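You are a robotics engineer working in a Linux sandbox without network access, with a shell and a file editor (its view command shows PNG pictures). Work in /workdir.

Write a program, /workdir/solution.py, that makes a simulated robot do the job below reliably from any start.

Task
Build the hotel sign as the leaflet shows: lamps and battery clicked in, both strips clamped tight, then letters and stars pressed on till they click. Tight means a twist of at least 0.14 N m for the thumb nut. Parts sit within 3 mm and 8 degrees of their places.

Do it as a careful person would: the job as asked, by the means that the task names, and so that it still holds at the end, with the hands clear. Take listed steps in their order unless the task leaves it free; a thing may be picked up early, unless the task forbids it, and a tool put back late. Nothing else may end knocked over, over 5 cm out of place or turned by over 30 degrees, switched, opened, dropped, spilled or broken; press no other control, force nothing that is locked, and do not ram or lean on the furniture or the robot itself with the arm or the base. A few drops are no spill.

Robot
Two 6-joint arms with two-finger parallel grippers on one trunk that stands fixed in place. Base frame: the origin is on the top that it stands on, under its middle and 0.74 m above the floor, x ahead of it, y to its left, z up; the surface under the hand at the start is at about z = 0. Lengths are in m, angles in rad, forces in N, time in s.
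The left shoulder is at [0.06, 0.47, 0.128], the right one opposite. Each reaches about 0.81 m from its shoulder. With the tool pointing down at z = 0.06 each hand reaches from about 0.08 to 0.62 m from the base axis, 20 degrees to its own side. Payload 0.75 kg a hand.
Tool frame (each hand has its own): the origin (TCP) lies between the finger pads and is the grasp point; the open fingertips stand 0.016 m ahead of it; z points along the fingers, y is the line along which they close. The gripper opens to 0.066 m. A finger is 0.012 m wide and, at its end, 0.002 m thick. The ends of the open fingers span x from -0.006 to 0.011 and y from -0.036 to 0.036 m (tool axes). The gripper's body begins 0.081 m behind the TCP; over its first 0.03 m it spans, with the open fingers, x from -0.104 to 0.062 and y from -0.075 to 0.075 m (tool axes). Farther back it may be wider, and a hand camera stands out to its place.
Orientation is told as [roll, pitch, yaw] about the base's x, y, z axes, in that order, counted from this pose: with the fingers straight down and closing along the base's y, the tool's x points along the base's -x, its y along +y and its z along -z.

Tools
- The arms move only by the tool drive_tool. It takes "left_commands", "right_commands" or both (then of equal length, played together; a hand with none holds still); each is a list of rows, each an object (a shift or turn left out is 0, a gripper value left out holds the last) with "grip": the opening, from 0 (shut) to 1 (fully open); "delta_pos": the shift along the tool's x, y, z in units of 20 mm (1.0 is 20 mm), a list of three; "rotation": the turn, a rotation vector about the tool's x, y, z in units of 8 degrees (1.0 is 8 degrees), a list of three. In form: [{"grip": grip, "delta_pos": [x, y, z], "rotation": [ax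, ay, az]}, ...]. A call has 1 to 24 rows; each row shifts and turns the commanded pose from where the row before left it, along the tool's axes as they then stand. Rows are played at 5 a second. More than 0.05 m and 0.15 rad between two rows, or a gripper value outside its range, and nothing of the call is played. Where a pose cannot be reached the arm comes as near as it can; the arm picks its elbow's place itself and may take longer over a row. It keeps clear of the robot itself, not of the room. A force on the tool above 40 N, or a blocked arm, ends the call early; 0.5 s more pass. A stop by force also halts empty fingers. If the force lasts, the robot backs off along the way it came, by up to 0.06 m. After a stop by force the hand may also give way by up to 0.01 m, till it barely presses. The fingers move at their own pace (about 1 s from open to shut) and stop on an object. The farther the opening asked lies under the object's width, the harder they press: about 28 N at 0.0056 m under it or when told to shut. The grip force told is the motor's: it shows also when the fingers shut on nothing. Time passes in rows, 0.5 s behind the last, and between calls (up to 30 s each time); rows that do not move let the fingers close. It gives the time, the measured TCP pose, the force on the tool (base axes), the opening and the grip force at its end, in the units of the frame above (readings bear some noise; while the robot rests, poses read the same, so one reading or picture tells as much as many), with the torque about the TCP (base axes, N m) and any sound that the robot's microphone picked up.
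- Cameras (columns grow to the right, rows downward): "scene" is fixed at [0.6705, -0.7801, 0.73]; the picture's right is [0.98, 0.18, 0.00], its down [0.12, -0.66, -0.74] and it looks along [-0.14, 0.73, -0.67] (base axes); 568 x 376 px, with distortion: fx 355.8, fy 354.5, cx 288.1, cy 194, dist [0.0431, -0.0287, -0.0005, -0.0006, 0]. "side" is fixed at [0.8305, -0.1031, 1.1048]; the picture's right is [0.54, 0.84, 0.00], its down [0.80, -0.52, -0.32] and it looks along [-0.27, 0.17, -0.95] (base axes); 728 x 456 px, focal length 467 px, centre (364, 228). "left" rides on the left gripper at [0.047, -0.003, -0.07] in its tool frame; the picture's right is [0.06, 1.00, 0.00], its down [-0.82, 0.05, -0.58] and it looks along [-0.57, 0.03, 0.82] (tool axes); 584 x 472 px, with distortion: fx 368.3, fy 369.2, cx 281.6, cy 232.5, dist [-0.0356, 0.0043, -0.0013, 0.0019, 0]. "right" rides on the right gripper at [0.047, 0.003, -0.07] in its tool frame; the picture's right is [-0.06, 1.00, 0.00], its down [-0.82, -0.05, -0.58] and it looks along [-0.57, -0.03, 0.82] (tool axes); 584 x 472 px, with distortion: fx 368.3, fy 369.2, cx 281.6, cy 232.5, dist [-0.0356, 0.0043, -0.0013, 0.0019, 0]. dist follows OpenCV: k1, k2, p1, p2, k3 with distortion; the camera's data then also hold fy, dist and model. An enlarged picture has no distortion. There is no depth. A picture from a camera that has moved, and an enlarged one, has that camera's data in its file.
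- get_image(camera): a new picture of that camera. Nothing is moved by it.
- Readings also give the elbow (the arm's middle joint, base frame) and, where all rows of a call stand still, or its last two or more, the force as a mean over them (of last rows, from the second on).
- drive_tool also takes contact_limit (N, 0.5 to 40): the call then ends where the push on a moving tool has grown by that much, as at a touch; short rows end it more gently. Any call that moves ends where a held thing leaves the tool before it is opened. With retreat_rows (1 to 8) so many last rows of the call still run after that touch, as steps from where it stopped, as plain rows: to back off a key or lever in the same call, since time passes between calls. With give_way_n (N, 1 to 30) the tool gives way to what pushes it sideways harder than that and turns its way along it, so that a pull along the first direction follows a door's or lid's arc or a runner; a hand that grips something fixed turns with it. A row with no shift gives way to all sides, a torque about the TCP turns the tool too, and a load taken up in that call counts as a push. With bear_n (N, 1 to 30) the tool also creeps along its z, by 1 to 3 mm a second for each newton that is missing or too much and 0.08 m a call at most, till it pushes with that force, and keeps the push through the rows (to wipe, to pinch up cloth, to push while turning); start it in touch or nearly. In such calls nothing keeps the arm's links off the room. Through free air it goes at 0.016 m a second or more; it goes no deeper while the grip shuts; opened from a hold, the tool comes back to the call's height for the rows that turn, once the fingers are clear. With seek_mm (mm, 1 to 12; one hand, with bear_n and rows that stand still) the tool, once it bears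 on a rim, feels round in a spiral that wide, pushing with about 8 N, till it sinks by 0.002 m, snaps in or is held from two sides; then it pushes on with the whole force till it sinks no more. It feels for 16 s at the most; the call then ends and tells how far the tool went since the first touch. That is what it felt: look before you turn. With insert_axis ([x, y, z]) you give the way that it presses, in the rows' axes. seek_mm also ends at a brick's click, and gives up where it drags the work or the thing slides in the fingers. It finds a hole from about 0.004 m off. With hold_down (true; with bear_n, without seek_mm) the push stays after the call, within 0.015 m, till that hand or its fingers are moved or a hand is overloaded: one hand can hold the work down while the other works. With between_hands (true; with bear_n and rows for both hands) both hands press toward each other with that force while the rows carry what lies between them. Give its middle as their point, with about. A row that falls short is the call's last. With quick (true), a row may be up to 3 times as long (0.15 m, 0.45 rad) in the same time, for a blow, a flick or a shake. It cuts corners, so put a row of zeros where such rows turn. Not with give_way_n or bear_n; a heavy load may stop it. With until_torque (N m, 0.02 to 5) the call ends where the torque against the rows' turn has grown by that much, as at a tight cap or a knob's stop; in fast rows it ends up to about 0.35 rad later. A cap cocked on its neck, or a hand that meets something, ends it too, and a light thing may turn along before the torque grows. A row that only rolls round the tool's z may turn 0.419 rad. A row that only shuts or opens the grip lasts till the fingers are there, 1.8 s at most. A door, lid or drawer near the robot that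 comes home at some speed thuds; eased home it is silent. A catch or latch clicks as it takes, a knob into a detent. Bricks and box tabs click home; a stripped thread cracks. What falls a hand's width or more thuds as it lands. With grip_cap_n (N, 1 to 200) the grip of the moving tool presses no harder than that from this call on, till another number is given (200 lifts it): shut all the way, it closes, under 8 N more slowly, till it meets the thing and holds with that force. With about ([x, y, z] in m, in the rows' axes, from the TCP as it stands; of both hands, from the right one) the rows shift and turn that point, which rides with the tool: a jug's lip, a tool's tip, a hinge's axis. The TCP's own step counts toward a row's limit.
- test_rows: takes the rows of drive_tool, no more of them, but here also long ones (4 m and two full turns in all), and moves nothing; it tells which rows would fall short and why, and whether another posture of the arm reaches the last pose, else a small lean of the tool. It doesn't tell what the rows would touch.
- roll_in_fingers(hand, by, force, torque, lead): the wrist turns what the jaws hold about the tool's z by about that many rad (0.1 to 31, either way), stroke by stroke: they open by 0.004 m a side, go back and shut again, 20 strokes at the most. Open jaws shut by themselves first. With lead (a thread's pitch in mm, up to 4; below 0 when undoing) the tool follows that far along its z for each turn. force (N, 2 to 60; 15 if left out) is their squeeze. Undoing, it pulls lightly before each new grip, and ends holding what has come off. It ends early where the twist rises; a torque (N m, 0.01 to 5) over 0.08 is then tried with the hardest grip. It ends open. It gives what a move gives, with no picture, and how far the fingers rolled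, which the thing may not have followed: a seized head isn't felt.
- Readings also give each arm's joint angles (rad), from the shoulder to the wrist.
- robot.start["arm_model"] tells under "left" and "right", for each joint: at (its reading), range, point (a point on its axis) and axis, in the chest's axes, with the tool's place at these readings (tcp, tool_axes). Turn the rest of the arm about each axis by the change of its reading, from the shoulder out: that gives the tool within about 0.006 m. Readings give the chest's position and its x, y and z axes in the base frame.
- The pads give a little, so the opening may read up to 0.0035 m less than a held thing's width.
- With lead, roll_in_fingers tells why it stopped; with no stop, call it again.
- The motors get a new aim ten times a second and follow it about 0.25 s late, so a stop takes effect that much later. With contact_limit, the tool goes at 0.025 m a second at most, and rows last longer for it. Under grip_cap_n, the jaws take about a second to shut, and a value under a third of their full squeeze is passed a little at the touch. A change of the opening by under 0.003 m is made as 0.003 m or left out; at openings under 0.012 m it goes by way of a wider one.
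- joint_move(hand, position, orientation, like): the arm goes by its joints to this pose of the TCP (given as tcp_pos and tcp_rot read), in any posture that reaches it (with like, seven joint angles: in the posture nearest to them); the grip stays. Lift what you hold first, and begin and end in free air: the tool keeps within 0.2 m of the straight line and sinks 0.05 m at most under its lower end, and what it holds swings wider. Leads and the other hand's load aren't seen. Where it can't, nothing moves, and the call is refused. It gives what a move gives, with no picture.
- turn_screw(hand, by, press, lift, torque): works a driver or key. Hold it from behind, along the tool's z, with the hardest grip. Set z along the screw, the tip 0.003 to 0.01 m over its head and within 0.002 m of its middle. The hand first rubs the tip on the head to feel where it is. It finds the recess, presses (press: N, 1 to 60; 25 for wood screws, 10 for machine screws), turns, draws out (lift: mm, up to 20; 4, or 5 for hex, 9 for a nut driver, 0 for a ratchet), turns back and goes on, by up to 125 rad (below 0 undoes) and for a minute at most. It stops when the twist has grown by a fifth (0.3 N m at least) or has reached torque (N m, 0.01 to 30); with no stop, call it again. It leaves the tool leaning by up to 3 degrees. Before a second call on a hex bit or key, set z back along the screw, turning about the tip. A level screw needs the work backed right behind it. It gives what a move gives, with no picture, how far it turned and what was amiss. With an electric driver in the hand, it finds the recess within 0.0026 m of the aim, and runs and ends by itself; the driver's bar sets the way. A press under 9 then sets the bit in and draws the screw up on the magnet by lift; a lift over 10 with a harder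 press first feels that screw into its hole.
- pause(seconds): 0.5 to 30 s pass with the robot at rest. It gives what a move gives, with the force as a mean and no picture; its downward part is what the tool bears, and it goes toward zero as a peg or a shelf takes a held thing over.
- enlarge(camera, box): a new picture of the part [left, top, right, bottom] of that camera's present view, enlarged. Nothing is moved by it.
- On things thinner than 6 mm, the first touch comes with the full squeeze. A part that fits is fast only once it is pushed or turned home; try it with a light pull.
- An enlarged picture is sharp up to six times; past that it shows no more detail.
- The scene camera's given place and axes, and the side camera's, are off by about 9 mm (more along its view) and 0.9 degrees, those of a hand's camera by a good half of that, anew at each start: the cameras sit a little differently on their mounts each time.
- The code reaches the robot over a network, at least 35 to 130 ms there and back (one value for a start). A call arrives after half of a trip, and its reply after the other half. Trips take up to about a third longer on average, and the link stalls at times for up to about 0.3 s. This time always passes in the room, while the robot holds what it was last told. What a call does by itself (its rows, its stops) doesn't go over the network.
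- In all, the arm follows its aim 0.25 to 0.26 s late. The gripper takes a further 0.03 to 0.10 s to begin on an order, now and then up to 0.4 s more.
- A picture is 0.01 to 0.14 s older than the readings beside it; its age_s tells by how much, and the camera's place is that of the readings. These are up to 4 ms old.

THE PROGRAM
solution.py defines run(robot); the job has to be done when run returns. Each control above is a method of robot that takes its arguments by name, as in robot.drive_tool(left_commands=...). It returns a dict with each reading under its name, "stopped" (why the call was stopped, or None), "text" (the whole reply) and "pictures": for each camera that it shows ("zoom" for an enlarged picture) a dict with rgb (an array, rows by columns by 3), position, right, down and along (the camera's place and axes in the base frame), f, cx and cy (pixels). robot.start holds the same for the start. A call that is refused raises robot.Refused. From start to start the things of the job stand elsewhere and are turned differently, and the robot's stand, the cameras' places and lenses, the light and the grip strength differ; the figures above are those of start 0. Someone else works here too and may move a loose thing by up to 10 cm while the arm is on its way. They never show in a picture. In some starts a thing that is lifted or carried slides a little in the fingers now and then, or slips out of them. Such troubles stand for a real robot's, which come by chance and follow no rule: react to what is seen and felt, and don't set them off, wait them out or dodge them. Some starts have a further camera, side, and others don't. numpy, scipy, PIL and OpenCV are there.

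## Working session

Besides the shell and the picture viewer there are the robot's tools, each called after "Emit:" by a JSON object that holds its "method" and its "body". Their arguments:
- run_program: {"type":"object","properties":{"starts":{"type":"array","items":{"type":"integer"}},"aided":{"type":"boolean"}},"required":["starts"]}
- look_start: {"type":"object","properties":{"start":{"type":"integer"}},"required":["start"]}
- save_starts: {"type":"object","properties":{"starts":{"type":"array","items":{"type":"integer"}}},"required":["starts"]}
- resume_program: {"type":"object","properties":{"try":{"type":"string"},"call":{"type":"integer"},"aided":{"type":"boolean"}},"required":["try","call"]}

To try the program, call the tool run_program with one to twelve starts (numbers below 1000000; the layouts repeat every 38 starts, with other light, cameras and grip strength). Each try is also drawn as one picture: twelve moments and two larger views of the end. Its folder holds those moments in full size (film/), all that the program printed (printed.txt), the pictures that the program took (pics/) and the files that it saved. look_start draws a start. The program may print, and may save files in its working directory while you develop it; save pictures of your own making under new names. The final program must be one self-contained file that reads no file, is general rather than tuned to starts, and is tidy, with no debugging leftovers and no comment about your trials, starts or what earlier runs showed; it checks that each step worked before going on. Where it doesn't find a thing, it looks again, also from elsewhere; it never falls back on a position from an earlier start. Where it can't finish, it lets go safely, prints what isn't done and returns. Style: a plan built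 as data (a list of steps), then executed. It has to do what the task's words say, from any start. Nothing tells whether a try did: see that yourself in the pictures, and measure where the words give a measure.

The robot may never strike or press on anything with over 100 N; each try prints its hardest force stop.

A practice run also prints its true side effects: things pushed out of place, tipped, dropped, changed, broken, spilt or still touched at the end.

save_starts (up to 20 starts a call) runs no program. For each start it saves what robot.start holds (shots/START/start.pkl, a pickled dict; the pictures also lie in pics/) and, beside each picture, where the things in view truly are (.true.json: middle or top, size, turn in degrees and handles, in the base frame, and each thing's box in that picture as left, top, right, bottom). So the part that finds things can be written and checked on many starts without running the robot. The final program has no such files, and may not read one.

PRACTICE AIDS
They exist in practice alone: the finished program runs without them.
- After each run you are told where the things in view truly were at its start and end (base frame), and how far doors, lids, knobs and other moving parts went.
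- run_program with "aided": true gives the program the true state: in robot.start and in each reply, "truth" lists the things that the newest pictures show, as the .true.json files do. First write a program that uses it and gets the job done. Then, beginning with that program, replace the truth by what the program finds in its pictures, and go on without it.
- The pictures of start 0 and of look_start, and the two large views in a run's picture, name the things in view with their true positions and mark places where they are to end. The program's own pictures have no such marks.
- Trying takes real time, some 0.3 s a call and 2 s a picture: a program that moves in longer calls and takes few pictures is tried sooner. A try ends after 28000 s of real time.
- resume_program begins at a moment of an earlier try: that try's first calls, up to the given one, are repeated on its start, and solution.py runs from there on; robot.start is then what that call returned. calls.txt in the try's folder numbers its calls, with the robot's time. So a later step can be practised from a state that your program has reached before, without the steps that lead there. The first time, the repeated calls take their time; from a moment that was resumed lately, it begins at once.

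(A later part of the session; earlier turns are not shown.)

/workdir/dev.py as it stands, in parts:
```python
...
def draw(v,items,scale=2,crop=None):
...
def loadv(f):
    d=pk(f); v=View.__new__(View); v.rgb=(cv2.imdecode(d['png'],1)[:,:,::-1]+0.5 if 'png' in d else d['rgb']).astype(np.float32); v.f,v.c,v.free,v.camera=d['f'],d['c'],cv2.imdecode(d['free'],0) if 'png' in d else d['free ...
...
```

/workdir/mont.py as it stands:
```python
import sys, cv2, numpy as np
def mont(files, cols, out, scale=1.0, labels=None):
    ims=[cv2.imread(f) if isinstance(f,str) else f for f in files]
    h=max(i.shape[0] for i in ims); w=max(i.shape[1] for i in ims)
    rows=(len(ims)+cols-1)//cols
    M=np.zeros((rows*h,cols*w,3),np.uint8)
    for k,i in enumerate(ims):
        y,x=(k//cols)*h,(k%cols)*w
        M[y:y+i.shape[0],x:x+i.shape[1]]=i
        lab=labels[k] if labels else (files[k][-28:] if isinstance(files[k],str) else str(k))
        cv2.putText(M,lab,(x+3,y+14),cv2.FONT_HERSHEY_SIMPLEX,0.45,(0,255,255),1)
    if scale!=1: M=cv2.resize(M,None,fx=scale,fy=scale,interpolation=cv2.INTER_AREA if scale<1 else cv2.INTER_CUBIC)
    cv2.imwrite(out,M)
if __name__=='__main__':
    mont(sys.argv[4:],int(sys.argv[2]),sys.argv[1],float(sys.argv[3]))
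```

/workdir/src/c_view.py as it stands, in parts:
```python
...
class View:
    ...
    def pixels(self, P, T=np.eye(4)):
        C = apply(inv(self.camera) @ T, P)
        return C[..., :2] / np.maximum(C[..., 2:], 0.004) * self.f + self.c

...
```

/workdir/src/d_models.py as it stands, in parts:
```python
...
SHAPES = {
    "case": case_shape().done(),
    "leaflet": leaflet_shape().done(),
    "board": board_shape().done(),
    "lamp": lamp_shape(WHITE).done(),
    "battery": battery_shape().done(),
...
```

```bash
cd /workdir; awk 'NR>=840 && NR<=980' runs/028_start8/log.txt | cut -c1-150 | grep -v "^     . \(grip\|glide\|jump\)" | cut -c1-140 | sed 's/ K \[.*//; s/ F \[.*//' | head -100
```

```text
     l roll #826 t 989.2 tip [421.9  83.6  40.4] dq [    0     0     2    12     6 -5589] lag [  0 -24   0  -5  -3  -2]
  nut height 1.0 miss [ 0.1 -0.8  1.6] case 0.62 [434.  -47.4  -0.2 -84.6   0.3] v278
     l roll #830 t 1002.1 tip [422.6  83.2  40.4] dq [   1    2   -3  -11    2 5592] lag [ -1 -26   3  -3  -4   8]
     l roll #833 t 1013.9 tip [422.4  82.9  40.4] dq [   -1     0     0    12     0 -5590] lag [  0 -26   3  -5  -3  -4]
  nut height -0.9 miss [-0.7 -0.5  1.7] case 0.62 [433.6 -47.7  -0.1 -84.7   0.3] v279
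     l roll #837 t 1026.4 tip [421.9  82.7  40. ] dq [   0    1    0  -13    1 5592] lag [  0 -27   3  -1  -5   8]
     l roll #840 t 1038.2 tip [423.   81.8  41.2] dq [    0     0    -2    12    -3 -5592] lag [  0 -27   7  -3  -3  -2]
  nut height -2.0 miss [-2.2  0.2  1.5] case 0.62 [433.1 -48.    0.1 -84.5   0.3] v280
     l inch #842 t 1039.9 tip [421.3  82.2  41. ] dq [ 0  0  0 -5  7  0] lag [  0 -22   7  -4   2   5]
  nut height -1.8 miss [ 0.1 -0.4  1.8] case 0.61 [433.7 -48.2   0.1 -84.4   0.3] v281
     l roll #846 t 1050.5 tip [419.6  84.3  39.6] dq [  -1    2   -2  -22   -6 4412] lag [  0 -22  -4   0   0   0]
     l roll #847 t 1051.9 tip [419.7  84.1  39.6] dq [  0   0   0   0   2 164] lag [  0 -22  -4   0   1  36]
     l roll #848 t 1053.2 tip [419.7  84.1  39.6] dq [0 0 0 0 0 0] lag [  0 -22  -4   0   1   0]
STEP 14 put on a thumb nut call 850 t 1055.5 cpu 148 MB 246
  route nut [ 650 -277    7   12    0] ('right', 'lean', 22, 'open', 37, 'tip', [1, -1, 5], 'elbow 0.77')
  thing 0.97 [ 648.9 -292.5    6.9   12.7    0.3] change [ -4.5 -14.7  -0.3  -0.3  -0.1   0.4] v282
  route nut [ 649 -292    7   13    0] ('right', 'lean', 15, 'open', 37, 'tip', [1, 0, 5], 'elbow 0.69')
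  thing 0.98 [ 648.4 -291.9    6.3   12.     0.2] change [-0.4  0.7 -0.6  0.2  0.3 -0.7] v283
  thing 0.90 [ 647.8 -291.4    4.3    9.7    1.2] change [-0.5  0.6 -2.   0.2  1.  -2.3] v284
     r inch #863 t 1077.3 tip [ 649.7 -290.9    9. ] dq [  0   0   2   0 -17  -3] lag [  0 -24 -14   5   6   0]
  load 0.86
  onward 0.2 ([446, -179, 35, -24, 0], 'SEAT', 'lean', 15, 'elbow 1.48') tip [0.7 0.4 4.8] firm [0.]
  sight 0.81 rel [-2.5  1.1 69.6  0.6  0.   0.7]
  sight 0.80 rel [ 0.1 -1.1 30.  -0.5 -1.1 -0.1]
  sight 0.77 rel [-1.3  0.2 16.   0.2  0.   0.3]
     r inch #875 t 1096.6 tip [ 443.7 -179.3   53.5] dq [-2  4  0 -4 -2  3] lag [  2 -30  -6  -5  -4   2]
  sight 0.78 rel [-0.  -0.1 14.6 -0.1 -0.   0.2]
     r inch #877 t 1098.2 tip [ 444.3 -178.9   54. ] dq [ 0  0  0 -1 -3  0] lag [  0 -26  -6  -4  -4   3]
  sight 0.79 rel [ 0.2  0.8 15.2  0.2 -0.1  0.3]
     r sink #879 t 1100.0 tip [ 446.  -178.7   50.7] dq [ 0 10 -2 -7 -5  4] lag [ 0 15 -4  3  1 -1]
  sight 0.79 rel [ 1.6  0.7 10.9 -0.2  0.1  0.4]
  sight 0.81 rel [ 1.7  0.8 11.  -0.3  0.3  0.4]
     r sink #882 t 1102.3 tip [ 446.8 -177.    58.5] dq [  0 -17   0   5  -2  -6] lag [  0 -42  -4  -2   3   5]
  sight 0.81 rel [ 1.3  2.5 19.5  0.9 -0.1  0.4]
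     r inch #884 t 1103.9 tip [ 446.  -177.4   56.7] dq [  0  -2  11   0 -11   6] lag [  0 -24   2  -4  -4   1]
  sight 0.81 rel [ 0.9  1.2 17.   1.  -0.   0.4]
     r sink #886 t 1105.7 tip [ 445.4 -179.    49.4] dq [ 0 14  1 -4  0  0] lag [ 0 15  1  0 -4  1]
  sight 0.81 rel [ 1.   0.3 11.   0.1  0.5  0.6]
  sight 0.81 rel [ 1.2  0.4 11.   0.1  0.6  0.6]
     r sink #889 t 1108.2 tip [ 446.5 -178.7   57.8] dq [ -2 -17   2   2  -3  -4] lag [  2 -42  -1  -2  -1   5]
  sight 0.81 rel [ 1.2  1.6 18.5  1.2  0.4  0.6]
     r inch #891 t 1109.8 tip [ 444.9 -179.2   57.3] dq [ 0  0  0  5  7 -5] lag [  0 -26  -1   0   0   1]
  sight 0.79 rel [ 0.4  0.  18.1  0.8  0.6  0.6]
     r inch #893 t 1111.5 tip [ 445.7 -178.4   57.6] dq [ 0  0  0  0 -5  0] lag [  0 -26  -1   2  -4   2]
  sight 0.82 rel [ 0.6  1.1 18.4  1.1  0.7  0.7]
     r sink #895 t 1113.3 tip [ 444.4 -178.8   50. ] dq [ 2 15  2 -3 -2  3] lag [-2 17 -3  5 -2 -1]
  sight 0.83 rel [ 0.5 -0.1 10.9  0.3  1.2  0.7]
  sight 0.83 rel [ 0.6  0.  10.9  0.3  1.2  0.8]
     r sink #898 t 1115.6 tip [ 444.9 -177.3   57.2] dq [  0 -15   0   5  -2  -3] lag [ -2 -44  -3   0   0   2]
  sight 0.82 rel [-0.2  1.7 18.2  1.4  0.7  0.7]
     r inch #900 t 1117.2 tip [ 446.8 -178.3   58.6] dq [-2 -2  0 -7 -3  5] lag [  2 -24  -3   1  -3  -1]
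  sight 0.83 rel [ 1.1  2.  18.8  1.5  0.4  0.7]
     r sink #902 t 1119.0 tip [ 446.1 -178.6   50.8] dq [ 2 17 -2 -5  0  2] lag [ 0 16 -1  6 -3 -3]
  sight 0.81 rel [ 1.1  0.9 10.8  0.3  1.   0.8]
  sight 0.82 rel [ 1.2  1.  10.9  0.2  1.3  0.8]
     r sink #905 t 1121.3 tip [ 445.8 -176.6   56.6] dq [  2 -15   2   5  -2   0] lag [ -2 -44  -3   1  -1  -3]
  sight 0.83 rel [ 0.4  2.8 18.5  1.2  1.   0.7]
     r inch #907 t 1122.9 tip [ 444.2 -179.5   56.3] dq [ 0  0  0 -3 19 -2] lag [  0 -26  -3  -3  -2  -1]
  sight 0.82 rel [ 0.  -1.3 18.2  0.1  1.2  0.6]
     r inch #909 t 1124.4 tip [ 445.3 -180.1   57.1] dq [ 0  0  0 -7  0  5] lag [  0 -26  -3   3 -11  -2]
  sight 0.86 rel [ 0.6 -1.2 18.5  0.2  1.   0.5]
     r inch #911 t 1126.1 tip [ 445.9 -179.    58.1] dq [ 0  0 -2  2 -2  0] lag [  0 -26  -1   5  -9  -2]
  sight 0.84 rel [ 0.5 -0.8 18.8  0.3  1.   0.5]
     r inch #913 t 1127.7 tip [ 446.2 -178.6   57.9] dq [ 0  0  0  0 -3  0] lag [  0 -26  -1   4  -6  -2]
  sight 0.85 rel [ 0.7 -0.  19.1  0.5  1.   0.6]
     r sink #915 t 1129.5 tip [ 445.6 -178.4   50.8] dq [ 0 15  0  3 -4 -1] lag [ 0 19 -1  1 -2 -1]
  sight 0.86 rel [ 0.1 -0.7 10.9 -0.2  1.7  0.7]
  sight 0.86 rel [ 0.2 -0.5 11.  -0.1  1.7  0.7]
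     r sink #918 t 1131.7 tip [ 446.  -178.5   57.1] dq [  0 -19   7  -3  -5   3] lag [  0 -40  -8   4   3  -4]
  sight 0.85 rel [ 0.4 -0.2 18.9  0.8  0.9  0.6]
     r inch #920 t 1133.3 tip [ 446.4 -175.6   57.5] dq [  0   0   0  10 -10   0] lag [  0 -26  -8   3   1  -8]
  sight 0.83 rel [-1.   2.5 19.3  1.6  1.1  0.4]
     r inch #922 t 1135.0 tip [ 447.  -175.9   58.8] dq [ 0 -2  0 -4  1  0] lag [  0 -24  -8  -2   6   3]
  sight 0.82 rel [-0.4  2.  19.4  1.5  1.1  0.4]
     r sink #924 t 1136.7 tip [ 446.4 -177.5   48.8] dq [ 0 20  0 -5 -1  0] lag [ 0 15 -8  3  7  3]
  sight 0.79 rel [ 0.5  0.7 10.9  0.2  1.7  0.6]
  sight 0.79 rel [ 0.7  0.8 11.   0.1  2.   0.7]
     r sink #927 t 1139.0 tip [ 447.  -176.2   56.7] dq [  0 -14  -2   4   1  -2] lag [  0 -45  -6  -1   6   5]
  sight 0.84 rel [ 0.2  2.3 18.7  0.9  1.8  0.6]
     r inch #929 t 1140.5 tip [ 448.2 -177.5   58. ] dq [-2 -2  0 -5  2  0] lag [  2 -24  -6  -8   9   8]
  sight 0.84 rel [ 1.7  1.  19.2  0.7  1.6  0.6]
     r sink #931 t 1142.3 tip [ 447.2 -179.6   49.5] dq [  2  17   0 -11   4   6] lag [ 0 17 -6  3  5  2]
  sight 0.85 rel [ 2.5 -1.2 11.2 -0.6  1.9  0.6]
  sight 0.85 rel [ 2.7 -1.1 11.2 -0.6  2.   0.6]
     r sink #934 t 1144.7 tip [ 447.9 -179.3   58.7] dq [ -2 -21   2   5   0  -4] lag [  2 -38  -8  -2   5   6]
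  sight 0.84 rel [ 2.   0.6 21.   0.5  1.6  0.7]
     r inch #936 t 1146.3 tip [ 446.2 -177.8   55.2] dq [  0   0  14   9 -20  -2] lag [  0 -26   3   2  -7   7]
  sight 0.84 rel [ 0.5 -0.3 17.   0.9  2.   0.7]
     r inch #938 t 1147.9 tip [ 446.3 -179.    54.2] dq [-2 -1  5  0 -5  0] lag [  2 -25  -2   9  -1  -2]
  sight 0.83 rel [ 0.4 -0.7 16.   1.   2.1  0.7]
     r inch #940 t 1149.5 tip [ 445.6 -177.    54. ] dq [-1  0  0 14 -5 -7] lag [  1 -26  -2  -2  -2   2]
  sight 0.83 rel [-0.9  0.1 15.8  1.4  2.5  0.6]
     r sink #942 t 1151.3 tip [ 445.5 -177.6   49.1] dq [ 0 10  0 -2 -2  0] lag [ 1 18 -2  0  0  2]
  sight 0.82 rel [-0.2 -0.3 11.   0.8  2.9  0.7]
  sight 0.82 rel [ 0.  -0.  11.   0.8  3.   0.8]
     r sink #945 t 1153.5 tip [ 446.  -177.1   56.6] dq [  0 -16   0   0   2  -1] lag [  1 -44  -2   0  -2   3]
  sight 0.81 rel [-0.1  1.  19.3  1.8  2.5  0.8]
  sight 0.88 rel [ 0.1 -0.2 32.9  0.6  0.1 -0.2]
  sight 0.82 rel [ 0.5  0.1 16.  -0.3  0.4  0.1]
     r inch #951 t 1158.2 tip [ 447.2 -177.5   52.5] dq [ 0  2  4 -7 -7  7] lag [  0 -26  -1   0  -4   0]
```

```bash
cd /workdir; cat tmp/nuts.py; awk 'NR>=976 && NR<=1030' runs/028_start8/log.txt | cut -c1-190 | sed 's/ F \[.*//' | head -60
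```

```text
import re,glob,sys,numpy as np
def vec(s): return np.array([float(x) for x in s.split()])
for run in sorted(glob.glob('runs/02[5-7]_start*')):
    L=open(run+'/log.txt').read().split('\n'); on=False; out=''
    for i,l in enumerate(L):
        if l.startswith('STEP'):
            if out: print(run[5:],out)
            on='thumb nut' in l; out=''
        if not on: continue
        if l.startswith('  thing'): z=vec(re.search(r'\[(.*?)\]',l)[1])[2]
        if l.startswith('  load'):
            tip=vec(re.search(r'tip \[(.*?)\]',L[i-2])[1])[2]
            t=vec(re.search(r'tip \[(.*?)\]',L[i+1])[1]) if 'onward' in L[i+1] else [0,0,0]
            lean=re.search(r"'lean', (-?\d+)",L[i+1]); 
            out+=' | %s pick %.1f fit %.1f (%+.1f) lean %s %s'%(L[i-1].split()[0],tip-z,t[2],t[2]-tip+z,lean and lean[1],'REST' if 'REST' in L[i+1] else '')
        if l.startswith('  sight'):
            r=vec(re.search(r'rel \[(.*?)\]',l)[1])
            if r[2]<14 and not L[i+1].split()[1:2]==['glide']: out+=' (%.1f %.1f %.1f)'%tuple(r[:3])
        if l.startswith('  laid'): out+=' LAID %.1f'%vec(re.search(r'rel \[(.*?)\]',l)[1])[2]
        if 'TROUBLE' in l: out+=' !!'
  sight 0.76 rel [ 0.7  2.2 17.5  0.4  0.9  0.3] K [ 2.2 -0.1 17.6] case 0.66 [433.6 -46.2  -0.2 -84.8   0. ] v339
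!!! TROUBLE in enter the nut doesn't go on v340
     r glide #967 t 1170.9 tip [ 447.8 -175.7   75.6] dq [ -2 -31 -28  17  56 -27] lag [  2 -43 -12  -2   4   4]
  onward 1.7 ([563, -407, 7, 0, 0], 'REST', 'lean', 20, 'elbow 1.51') tip [0.9 0.4 2.6] firm [0.]
     r jump #970 t 1182.4 tip [ 550.1 -414.4   83.3] dq [-698  -18    3  454  -40 4912] lag [  0 -27  -4   1   3   8]
     r glide #971 t 1183.7 tip [ 563.6 -407.7   20.5] dq [  14  135   18   25 -150  -23] lag [ 3 -6  4  3 -5  2]
     r glide #972 t 1184.9 tip [ 563.1 -408.3    9.1] dq [  0  17  16   5 -35  -5] lag [ 3 -2  1  7 -4 -5]
     r grip #973 t 1186.0 tip [ 562.5 -404.6    9. ] dq [ 5  0  1  9  0 -2] lag [-2 -2  0 -2 -4 -3]
     r glide #974 t 1187.6 tip [ 551.2 -411.1   75.7] dq [ -14 -138  -28  -30  164   30] lag [  0 -42 -11  -4   3   9]
     r jump #975 t 1190.2 tip [367.8 -75.  129. ] dq [  854   220  -588  -199   672 -2164] lag [ 2 -7 -8 -3 -1 -8]
     r grip #976 t 1191.4 tip [368.1 -75.2 129. ] dq [ 0  0  0 -2  0 -4] lag [ 2 -7 -8 -1 -1 -4]
   case 0.75 [432.  -43.8  -0.1 -84.7   0.2] err [-3.   0.4 -0.7  5.2  0.8  3.1] v341
     r jump #978 t 1193.7 tip [ 498.2 -357.5  132.5] dq [-657 -169  259  -21  -77  379] lag [ -3 -40  -2   1   1   5]
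  shots v342
  route nut [ 562 -405    7    0    0] ('right', 'lean', 0, 'open', 37, 'tip', [0, 0, 4], 'elbow 1.09')
     r jump #980 t 1195.7 tip [ 558.6 -403.8   93.6] dq [-118  194 -184    0  -29 -115] lag [ -4  -3 -14   1  -5   0]
  thing 0.94 [ 558.6 -406.1    5.9    1.     0.6] change [-3.1 -1.1 -1.1 -0.3 -0.5  0.9] v343
     r glide #982 t 1196.9 tip [ 556.6 -407.1   38.1] dq [  -4   41  119   -5 -157  -13] lag [ 0  0 -4 -3 -7 -2]
  thing 0.91 [ 560.3 -406.5    5.2    0.2    0.7] change [ 1.7 -0.3 -0.7 -0.2 -0.  -0.7] v344
     r grip #984 t 1198.6 tip [ 556.  -407.2   34.5] dq [  0   2   9   0 -11  -5] lag [  0  -2 -13  -3   4   3]
     r glide #985 t 1199.7 tip [ 559.1 -408.6    7.4] dq [  0  46  14  -9 -57  18] lag [ 4 -5  2  2 -8  6]
     r inch #986 t 1200.7 tip [ 559.7 -405.7    6.5] dq [ 2  0  3  9 -9  0] lag [ -2 -23  -1   5  -3  -5]
     r inch #987 t 1201.7 tip [ 559.  -407.2    8. ] dq [ 0  0 -5 -7 12  0] lag [  0 -23 -17   2   4   3]
     r inch #988 t 1202.8 tip [ 561.9 -405.8    9.3] dq [ 0  0 -5  5 -7  0] lag [  0 -23 -12   2  -2   3]
     r grip #989 t 1204.1 tip [ 562.6 -405.9    9.9] dq [ 0  0 -2 -1  0  1] lag [  0 -23 -10   3  -2   2]
     r glide #990 t 1205.6 tip [ 560.4 -405.6   72.4] dq [  0 -70 -94   3 169  -7] lag [  3 -43 -19   0   8   3]
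  load 0.86 K [ 4.9 -0.1 22.3] v345
  onward 0.0 ([444, -174, 35, -85, 0], 'SEAT', 'lean', -4, 'elbow 1.14') tip [ 0.4 -0.2  6.8] firm [0.]
     r jump #992 t 1208.2 tip [ 445.3 -172.8  105.4] dq [ 541  -44  -35  -24  166 2035] lag [  4 -44  -8  -5   5   3]
  sight 0.75 rel [-5.4  4.7 63.2 -0.5 -1.6  0.2] K [ 4.9 -0.1 22.5] case 0.66 [430.9 -44.7   2.  -85.7   1.2] v346
     r glide #994 t 1210.0 tip [ 439.6 -176.1   69.1] dq [  -7  -14  143   15 -146   -3] lag [ -5 -47   0   4  -4  -5]
  sight 0.83 rel [-0.3 -0.7 27.3 -0.4  1.3 -0.2] K [ 4.8 -0.1 22.7] case 0.65 [430.1 -45.4   0.  -85.6   0.4] v347
     r glide #996 t 1211.4 tip [ 439.3 -176.4   58.8] dq [  9  14  14 -22 -23  10] lag [ 2  0 -6 -2  3  5]
  sight 0.83 rel [ 1.1 -0.5 15.7  0.1  0.4  0.1] K [ 4.8 -0.1 22.8] case 0.65 [429.7 -44.6   0.2 -85.6   0.3] v348
     r inch #998 t 1213.0 tip [ 439.2 -175.    55.7] dq [ 2  4  2  1 -9  7] lag [ -2 -27  -8   4  -1  -2]
  sight 0.83 rel [-0.9 -0.1 14.9  0.3  0.6 -0.2] K [ 4.8 -0.1 22.8] case 0.66 [429.3 -45.2  -0.5 -85.7   0.2] v349
     r inch #1000 t 1214.5 tip [ 439.3 -174.8   57.6] dq [ 0 -2  0  0 -2  0] lag [  0 -21  -8  -6  -2   2]
  sight 0.82 rel [-0.9  0.5 15.   0.5  0.8 -0.2] K [ 4.8 -0.1 22.9] case 0.66 [429.1 -45.    0.  -85.7   0.2] v350
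     r sink #1002 t 1216.3 tip [ 439.8 -175.7   49.9] dq [ 0 17 -2 -5 -3  0] lag [ 0  8 -6 -1  1  2]
  sight 0.78 rel [-0.2  0.9  7.4  0.2  0.2 -0.2] K [ 4.8 -0.1 22.8] case 0.66 [429.1 -45.2  -0.  -85.7   0.1] v351
     r glide #1004 t 1217.9 tip [ 440.1 -175.4   49.2] dq [ 0  0  2  0 -5 -3] lag [  3   6   9  -1 -10  -1]
  sight 0.78 rel [-0.8  1.5  7.5  0.6  0.2  0.1] K [ 4.8 -0.1 22.8] case 0.66 [429.  -45.4  -0.2 -85.7   0. ] v352
     r sink #1006 t 1219.8 tip [ 440.3 -174.    54. ] dq [  3 -14   8  -3 -11   0] lag [  0 -48   1   2   1  -1]
  sight 0.80 rel [-1.6  1.6 10.9  1.3  0.7  0.3] K [ 4.8 -0.1 22.8] case 0.66 [429.  -45.3   0.1 -85.7   0.2] v353
     r inch #1008 t 1221.5 tip [ 438.3 -176.2   56.6] dq [  0   0 -10  -2  26   0] lag [  0 -23 -18  -2  11  -2]
  sight 0.84 rel [ 0.3 -0.2 14.4  0.5 -0.1  0.3] K [ 4.7 -0.1 22.8] case 0.65 [429.  -45.2  -0.  -85.8   0.1] v354
     r sink #1010 t 1223.3 tip [ 437.5 -177.4   45.9] dq [ 0 28 -9 -2  9  0] lag [ 0 -4 -9  0  2 -2]
  sight 0.83 rel [ 1.3 -1.1  3.3 -0.5 -1.   0.3] K [ 4.9 -0.1 22.5] case 0.66 [429.  -45.2   0.1 -85.7   0.1] v355
     r glide #1012 t 1224.7 tip [ 438.4 -177.8   43.6] dq [ -5  -7  18   7 -24  -2] lag [  0 -43  -1   4  -6   1]
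  sight 0.78 rel [ 0.7 -0.8  1.9  1.8  3.5  0.2] K [ 5.6 -0.1 22.6] case 0.64 [429.7 -45.5  -0.1 -85.7   0.1] v356
     r grip #1014 t 1226.6 tip [ 438.2 -177.3   43.9] dq [ 0 -3  5  2 -7 -2] lag [  0 -40  -6   2   1   3]
     r glide #1015 t 1227.7 tip [ 437.1 -178.4   74.7] dq [  0 -37 -44   0  80  -8] lag [  0 -38 -22   3  10   2]
     r grip #1016 t 1228.9 tip [ 437.  -178.5   75.1] dq [ 0  0 -1  0  2  0] lag [  0 -38 -21   3   8   2]
  laid rel [ 0.2 -0.3  3.2 -0.9 -0.4 -0. ] case 0.67 [428.9 -45.    0.2 -85.7   0.2] v357
  KEPT nut [131.    0.   38.2   0.    0. ] v358
```

```bash
cd /workdir; sed -i 's/02\[5-7\]/02[6-8]/' tmp/nuts.py; python3 tmp/nuts.py | cut -c1-420; ls runs/028_start8/v30[0-9]*.jpg runs/028_start8/v29*.jpg | head -30 | xargs -n1 basename | tr '\n' ' '
```

```text
026_start0  | r pick 6.6 fit 6.9 (+0.3) lean 21 REST | l pick 5.2 fit 3.8 (-1.4) lean 20  (0.5 -0.4 5.0) LAID 4.9
026_start0  | r pick 4.6 fit 4.4 (-0.2) lean 21  (-0.2 -0.0 4.0) LAID 3.6
026_start1  !! | r pick 5.7 fit 5.6 (-0.1) lean 37  (2.0 0.3 13.8) (-1.4 -0.2 12.0) (0.2 0.9 5.2) LAID 4.6
026_start1  | r pick 4.6 fit 4.1 (-0.5) lean 19  (1.0 0.7 7.0) LAID 4.9
026_start2  | r pick 3.9 fit 4.0 (+0.1) lean -19 REST | l pick 4.9 fit 4.5 (-0.4) lean 20  (-0.8 0.9 2.9) LAID 2.3
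026_start2  | r pick 3.1 fit 3.7 (+0.6) lean 15  (-0.7 -0.3 3.3) LAID 3.5
026_start3  | r pick 3.7 fit 3.1 (-0.6) lean 15  (0.2 -0.8 6.3) LAID 5.4
026_start3  | r pick 3.6 fit 4.2 (+0.6) lean -13  (-0.5 1.4 10.7) (-0.6 1.5 10.8) (1.4 -0.3 3.8) LAID 4.7
026_start30  | r pick 4.1 fit 4.1 (-0.0) lean 22  (-0.1 -0.1 4.3) LAID 4.8
026_start30  | r pick 3.8 fit 5.2 (+1.4) lean 34  (0.3 0.3 5.5) LAID 5.7
026_start8  !! | r pick 5.9 fit 6.6 (+0.7) lean 15 REST | l pick 4.8 fit 4.5 (-0.3) lean 16  (0.8 -1.0 3.8) LAID 3.5
026_start8  | r pick 5.3 fit 6.2 (+0.9) lean 23  (0.2 -0.2 6.7) LAID 6.5
027_start0  | r pick 6.4 fit 4.9 (-1.5) lean -25 REST | l pick 5.8 fit 4.8 (-1.0) lean 29  (-0.9 0.6 13.8) (0.9 -0.1 6.0) LAID 4.8
027_start0  | r pick 4.8 fit 4.3 (-0.5) lean 22  (-0.6 -0.3 7.2) LAID 1.4
027_start15  | r pick 4.4 fit 4.8 (+0.4) lean 27  (0.4 -0.1 3.9) LAID 4.5
027_start15  | r pick 3.7 fit 3.5 (-0.2) lean 14  (2.6 -0.3 10.9) (2.7 -0.4 10.9) (2.1 -0.3 10.9) (2.2 -0.4 11.0) (2.0 0.3 10.9) (2.2 0.3 10.9) (3.6 0.7 11.1) (3.8 0.6 11.2) (0.5 -1.9 11.2) (0.6 -1.9 11.2) (-2.8 1.4 13.6) (1.1 -0.5 10.9) (1.3 -0.6 10.9) (4.2 -0.7 11.3) (4.3 -0.8 11.3) (0.6 -1.9 11.1) (0.6 -1.9 11.2) (3.4 0.5 11.0) (3.4 0.5 11.0) (1.4 -1.5 11.1) (1.7 -1.6 11.4) (-2.7 1.9 13.3) !! | r pick 3.4 fit 3.8 
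027_start16  | r pick 3.4 fit 4.3 (+0.9) lean -13  (-0.5 -0.1 9.1) (1.1 0.1 3.6) LAID 3.8
027_start19  | r pick 8.0 fit 7.8 (-0.2) lean 21  (-0.2 -0.1 4.7) LAID 4.1
027_start19  | r pick 5.4 fit 5.9 (+0.5) lean 37  (0.5 -0.4 10.1) (1.2 0.6 4.3) LAID 4.5
027_start7  | r pick 6.6 fit 9.7 (+3.1) lean 25 REST | r pick 3.6 fit 6.5 (+2.9) lean -4  (-0.4 -1.4 2.7) LAID 4.1
027_start7  | r pick 4.0 fit 3.8 (-0.2) lean 22 REST | l pick 3.1 fit 3.7 (+0.6) lean -13  (-0.1 -0.8 5.0) LAID 5.5
028_start15  | r pick 5.0 fit 6.1 (+1.1) lean 27  (1.2 0.5 5.4) LAID 5.2
028_start15  | r pick 2.4 fit 3.6 (+1.2) lean 17  (-0.1 0.9 10.4) (-0.2 0.9 10.3) (-1.4 0.1 9.7) (-1.5 0.0 9.6) (0.2 -0.3 10.5) (0.3 -0.4 10.6) (-2.6 -0.2 13.5) (1.7 1.4 12.6) (-0.9 1.7 12.0) (0.9 0.4 12.7) (-0.5 1.9 12.5) (0.8 0.7 13.2) (1.0 0.4 10.3) (1.1 0.4 10.3) (-0.1 -1.1 10.5) (-0.1 -1.1 10.5) (-0.6 1.2 10.4) (-0.6 1.2 10.4) (1.6 -0.7 10.6) (1.6 -0.8 10.6) (-0.4 -0.7 10.3) (-0.3 -0.7 10.3) (0.9 0.6 10.3) (1.0 
028_start16  | r pick 4.8 fit 5.0 (+0.2) lean 14  (-0.5 0.6 4.3) LAID 5.1
028_start16  | r pick 7.9 fit 6.9 (-1.0) lean 21 REST | l pick 5.1 fit 6.0 (+0.9) lean -12  (-1.4 0.2 5.2) LAID 4.8
028_start4  | r pick 6.4 fit 6.5 (+0.1) lean 20  (-0.6 0.3 4.3) LAID 4.5
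028_start4  | r pick 4.2 fit 4.6 (+0.4) lean 20 REST | l pick 2.0 fit 3.5 (+1.5) lean 15  (0.7 -0.5 4.3) LAID 3.7
028_start6  | r pick 3.7 fit 4.0 (+0.3) lean 15  (0.3 -0.9 10.3) (0.3 -0.9 10.3) (0.3 -0.6 10.1) (0.3 -0.5 10.1) (0.7 -0.8 10.1) (0.8 -0.8 10.2) (-0.1 0.2 9.7) (-0.9 0.4 4.2) LAID 3.6
028_start6  | r pick 4.6 fit 5.1 (+0.5) lean 36 REST | l pick 6.3 fit 8.0 (+1.7) lean 14  (-0.8 0.2 9.5) (-0.7 0.3 9.4) (0.9 0.0 9.2) (0.7 0.0 8.2) (0.4 0.2 3.7) LAID 3.9
028_start8  | r pick 6.6 fit 7.1 (+0.5) lean 15 REST | l pick 4.6 fit 4.3 (-0.3) lean 15  (-0.1 -0.2 11.0) (-0.1 -0.1 11.0) (0.3 -0.5 10.8) (0.2 -0.5 10.7) (0.0 -0.3 10.7) (-0.0 -0.3 10.7) (-0.1 1.8 11.0) (-0.1 1.8 11.0) (-1.0 -1.1 10.1) (-1.0 -1.3 10.0) (-1.5 0.7 10.7) (-1.6 0.8 10.7) (-2.9 0.8 13.5) (1.9 -0.6 12.7) (0.8 -0.7 12.9) (0.9 -0.8 10.5) (0.8 -0.7 10.5) (0.1 -0.6 13.7) (-1.1 -1.7 13.1) (-1.3 -0.3 13.3) (-0
028_start8  | r pick 4.7 fit 4.8 (+0.1) lean 15  (1.6 0.7 10.9) (1.7 0.8 11.0) (1.0 0.3 11.0) (1.2 0.4 11.0) (0.5 -0.1 10.9) (0.6 0.0 10.9) (1.1 0.9 10.8) (1.2 1.0 10.9) (0.1 -0.7 10.9) (0.2 -0.5 11.0) (0.5 0.7 10.9) (0.7 0.8 11.0) (2.5 -1.2 11.2) (2.7 -1.1 11.2) (-0.2 -0.3 11.0) (0.0 -0.0 11.0) (1.0 0.5 11.2) (1.0 0.7 11.3) (1.1 0.6 11.2) (1.2 0.7 11.2) !! | r pick 4.7 fit 6.8 (+2.1) lean -4  (-0.8 1.5 7.5) (-1.6 1.
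028_start9  | r pick 3.1 fit 3.8 (+0.7) lean 15  (-0.6 0.6 4.1) LAID 3.9
028_start9  | r pick 5.1 fit 6.3 (+1.2) lean 37  (-0.8 -0.6 12.0) (-0.4 -0.3 13.8) (0.8 -0.0 10.1) (0.8 0.0 10.2) (1.3 0.1 12.0) (-0.1 -0.5 4.7) LAID 4.0
v290_sight.jpg v291_sight.jpg v292_sight.jpg v293_sight.jpg v294_sight.jpg v295_sight.jpg v296_sight.jpg v297_sight.jpg v298_sight.jpg v299_sight.jpg v300_sight.jpg v301_sight.jpg v302_sight.jpg v303_sight.jpg v304_sight.jpg v305_sight.jpg v306_sight.jpg v307_sight.jpg v308_sight.jpg v309_sight.jpg 
```

```bash
cd /workdir; cat dev.py | head -60; grep -n "sight .* 1[01]\.[0-9] " runs/028_start8/log.txt | sed -n 1,60p | awk -F'v' '{print "v"$NF}' | tr '\n' ' '; grep -n "sight" runs/028_start8/log.txt | awk -F: '$1>850 && $1<980' | grep -E "\[ *(0\.5 -0\.1 10\.9|0\.  -0\.  11\. )" 
```

```text
import pickle, glob, sys, time, json
_ns=globals()
for _f in sorted(glob.glob('/workdir/src/[a-m]_*.py')): exec(compile(open(_f).read(),_f,'exec'),_ns)
from mont import mont
def draw(v,items,scale=2,crop=None):
    im=cv2.resize(np.clip(v.rgb,0,255).astype(np.uint8)[:,:,::-1],None,fx=scale,fy=scale,interpolation=cv2.INTER_CUBIC)
    m=cv2.resize(v.free,None,fx=scale,fy=scale,interpolation=cv2.INTER_NEAREST)
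    cs,_=cv2.findContours(m,cv2.RETR_LIST,cv2.CHAIN_APPROX_SIMPLE); cv2.drawContours(im,cs,-1,(255,120,0),1)
    for shape,T in items:
        _,uv,n,col,w,J=v.edges(shape,T)
        if not len(uv): continue
        gap,clear=v.match(uv,n,col,2)
        for p,g,c in zip(uv,gap,clear):
            x,y=((p+0.5)*scale-0.5).round().astype(int)
            cv2.rectangle(im,(x,y),(x+(scale>1),y+(scale>1)),(0,255,0) if abs(g)<1 and c>0.4 else (255,0,255),-1)
    if crop is not None:
        x,y,r=[int(k*scale) for k in crop]; im=cv2.copyMakeBorder(im,r,r,r,r,0); x=np.clip(x,0,im.shape[1]-2*r); y=np.clip(y,0,im.shape[0]-2*r); im=im[y:y+2*r,x:x+2*r].copy()
    return im
def rectify(v,T,z,xr,yr,res,grid=10):
    xs=np.arange(xr[0],xr[1],res); ys=np.arange(yr[1],yr[0],-res); X,Y=np.meshgrid(xs,ys)
    uv=v.pixels(np.stack([X,Y,0*X+z],-1)*MM,T).astype(np.float32)
    im=np.clip(cv2.remap(v.rgb,uv,None,cv2.INTER_CUBIC),0,255).astype(np.uint8)[:,:,::-1].copy()
    if grid:
      for x in np.arange(np.ceil(xr[0]/grid)*grid,xr[1],grid):
        for y in np.arange(np.ceil(yr[0]/grid)*grid,yr[1],grid):
            cv2.drawMarker(im,(int(round((x-xr[0])/res)),int(round((yr[1]-y)/res))),(0,200,0) if abs(x)>1e-6 and abs(y)>1e-6 else (255,0,255),cv2.MARKER_CROSS,5,1)
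    return im
def pk(f): return pickle.load(open(f,'rb'))
np.set_printoptions(precision=2,suppress=True,linewidth=160)
def six(d): return np.r_[d[:3]/MM,d[3:]/DEG]
def loadv(f):
    d=pk(f); v=View.__new__(View); v.rgb=(cv2.imdecode(d['png'],1)[:,:,::-1]+0.5 if 'png' in d else d['rgb']).astype(np.float32); v.f,v.c,v.free,v.camera=d['f'],d['c'],cv2.imdecode(d['free'],0) if 'png' in d else d['free'],d['camera']; v.built=d.get('built'); v.size=np.array(v.rgb.shape[1::-1]); v.plans={}; v.seeming=[]; return v,d['poses']
class FakeRobot:
    def __init__(s,n): s.start=pk(f'/workdir/shots/{n}/start.pkl')
def restore(run,k):
    import __main__
    for n in ('Thing','Shape','Hand'): setattr(__main__,n,globals()[n])
    class U(pickle.Unpickler):
        def find_class(s,m,n): return globals()[n] if n in('Thing','Shape','Hand') else super().find_class(m,n)
    st=U(open(f'/workdir/runs/{run}/step{k:02d}.pkl','rb')).load(); b=Builder.__new__(Builder); b.robot=None; b.world=World(); b.scene=np.zeros(3); b.failed=[]; b.trying=[]; b.expected=st['expected']
    for k,T,tr,m in st['things']:
        t=Thing(k,T); t.misses=m; b.world.things.append(t)
        if tr: t.shape=TRAY
    b.world.build(st['built']); hs=[]
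    for d in st['hands']:
        h=Hand.__new__(Hand); h.__dict__.update(d); h.reply=dict(stopped=None); hs.append(h)
    b.hands=b.left,b.right=tuple(hs); c=b.calibration=Calibration(b.hands); c.state[:]=st['cal'][0]; c.doubt=st['cal'][1]; c.known=True
    b.ease={h:Ease(h,b.world.of('leaflet')) for h in b.hands}; return b
def p4(T): return np.r_[T[:3,3]/MM,yaw_of(T)/DEG,tilt_of(T)/DEG].round(1)
v032 v033 v047 v048 v061 v062 v109 v110 v111 v184 v229 v230 v235 v236 v249 v253 v254 v258 v259 v291 v300 v301 v304 v305 v311 v316 v320 v321 v333 v334 v337 v338 v353 v382 v383 v384 v385 v386 v387 v407 v408 v409 v410 v411 v412 v413 v456 v601 v610 v612 v613 906:  sight 0.83 rel [ 0.5 -0.1 10.9  0.3  1.2  0.7] K [ 2.  -0.1 19.3] case 0.68 [431.5 -48.1  -0.1 -84.9   0.1] v300
954:  sight 0.82 rel [ 0.  -0.  11.   0.8  3.   0.8] K [ 2.2 -0.1 18. ] case 0.69 [432.8 -47.   -0.  -84.9   0.1] v327
```

```bash
cd /workdir; export PYTHONPATH=$PYTHONPATH:.; cat > tmp/t31.py <<'EOF'
from dev import *
ims=[]
for f in sys.argv[1:]:
    v,P=loadv(glob.glob('runs/'+f+'_*.pkl')[0])
    c=v.pixels(np.array([[0,0,0.0]]),P[0])[0]
    ims.append(draw(v,[],3,(c[0],c[1],80)))
    ims.append(draw(v,[(SHAPES['nut'],P[0]),(SHAPES['case'],P[1])],3,(c[0],c[1],80)))
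rows=[np.hstack(ims[i:i+4]) for i in range(0,len(ims),4)]
cv2.imwrite('tmp/o.png',np.vstack(rows))
EOF
python3 tmp/t31.py 028_start8/v299 028_start8/v300 028_start8/v327 028_start8/v288
```

```text
(no output)
```

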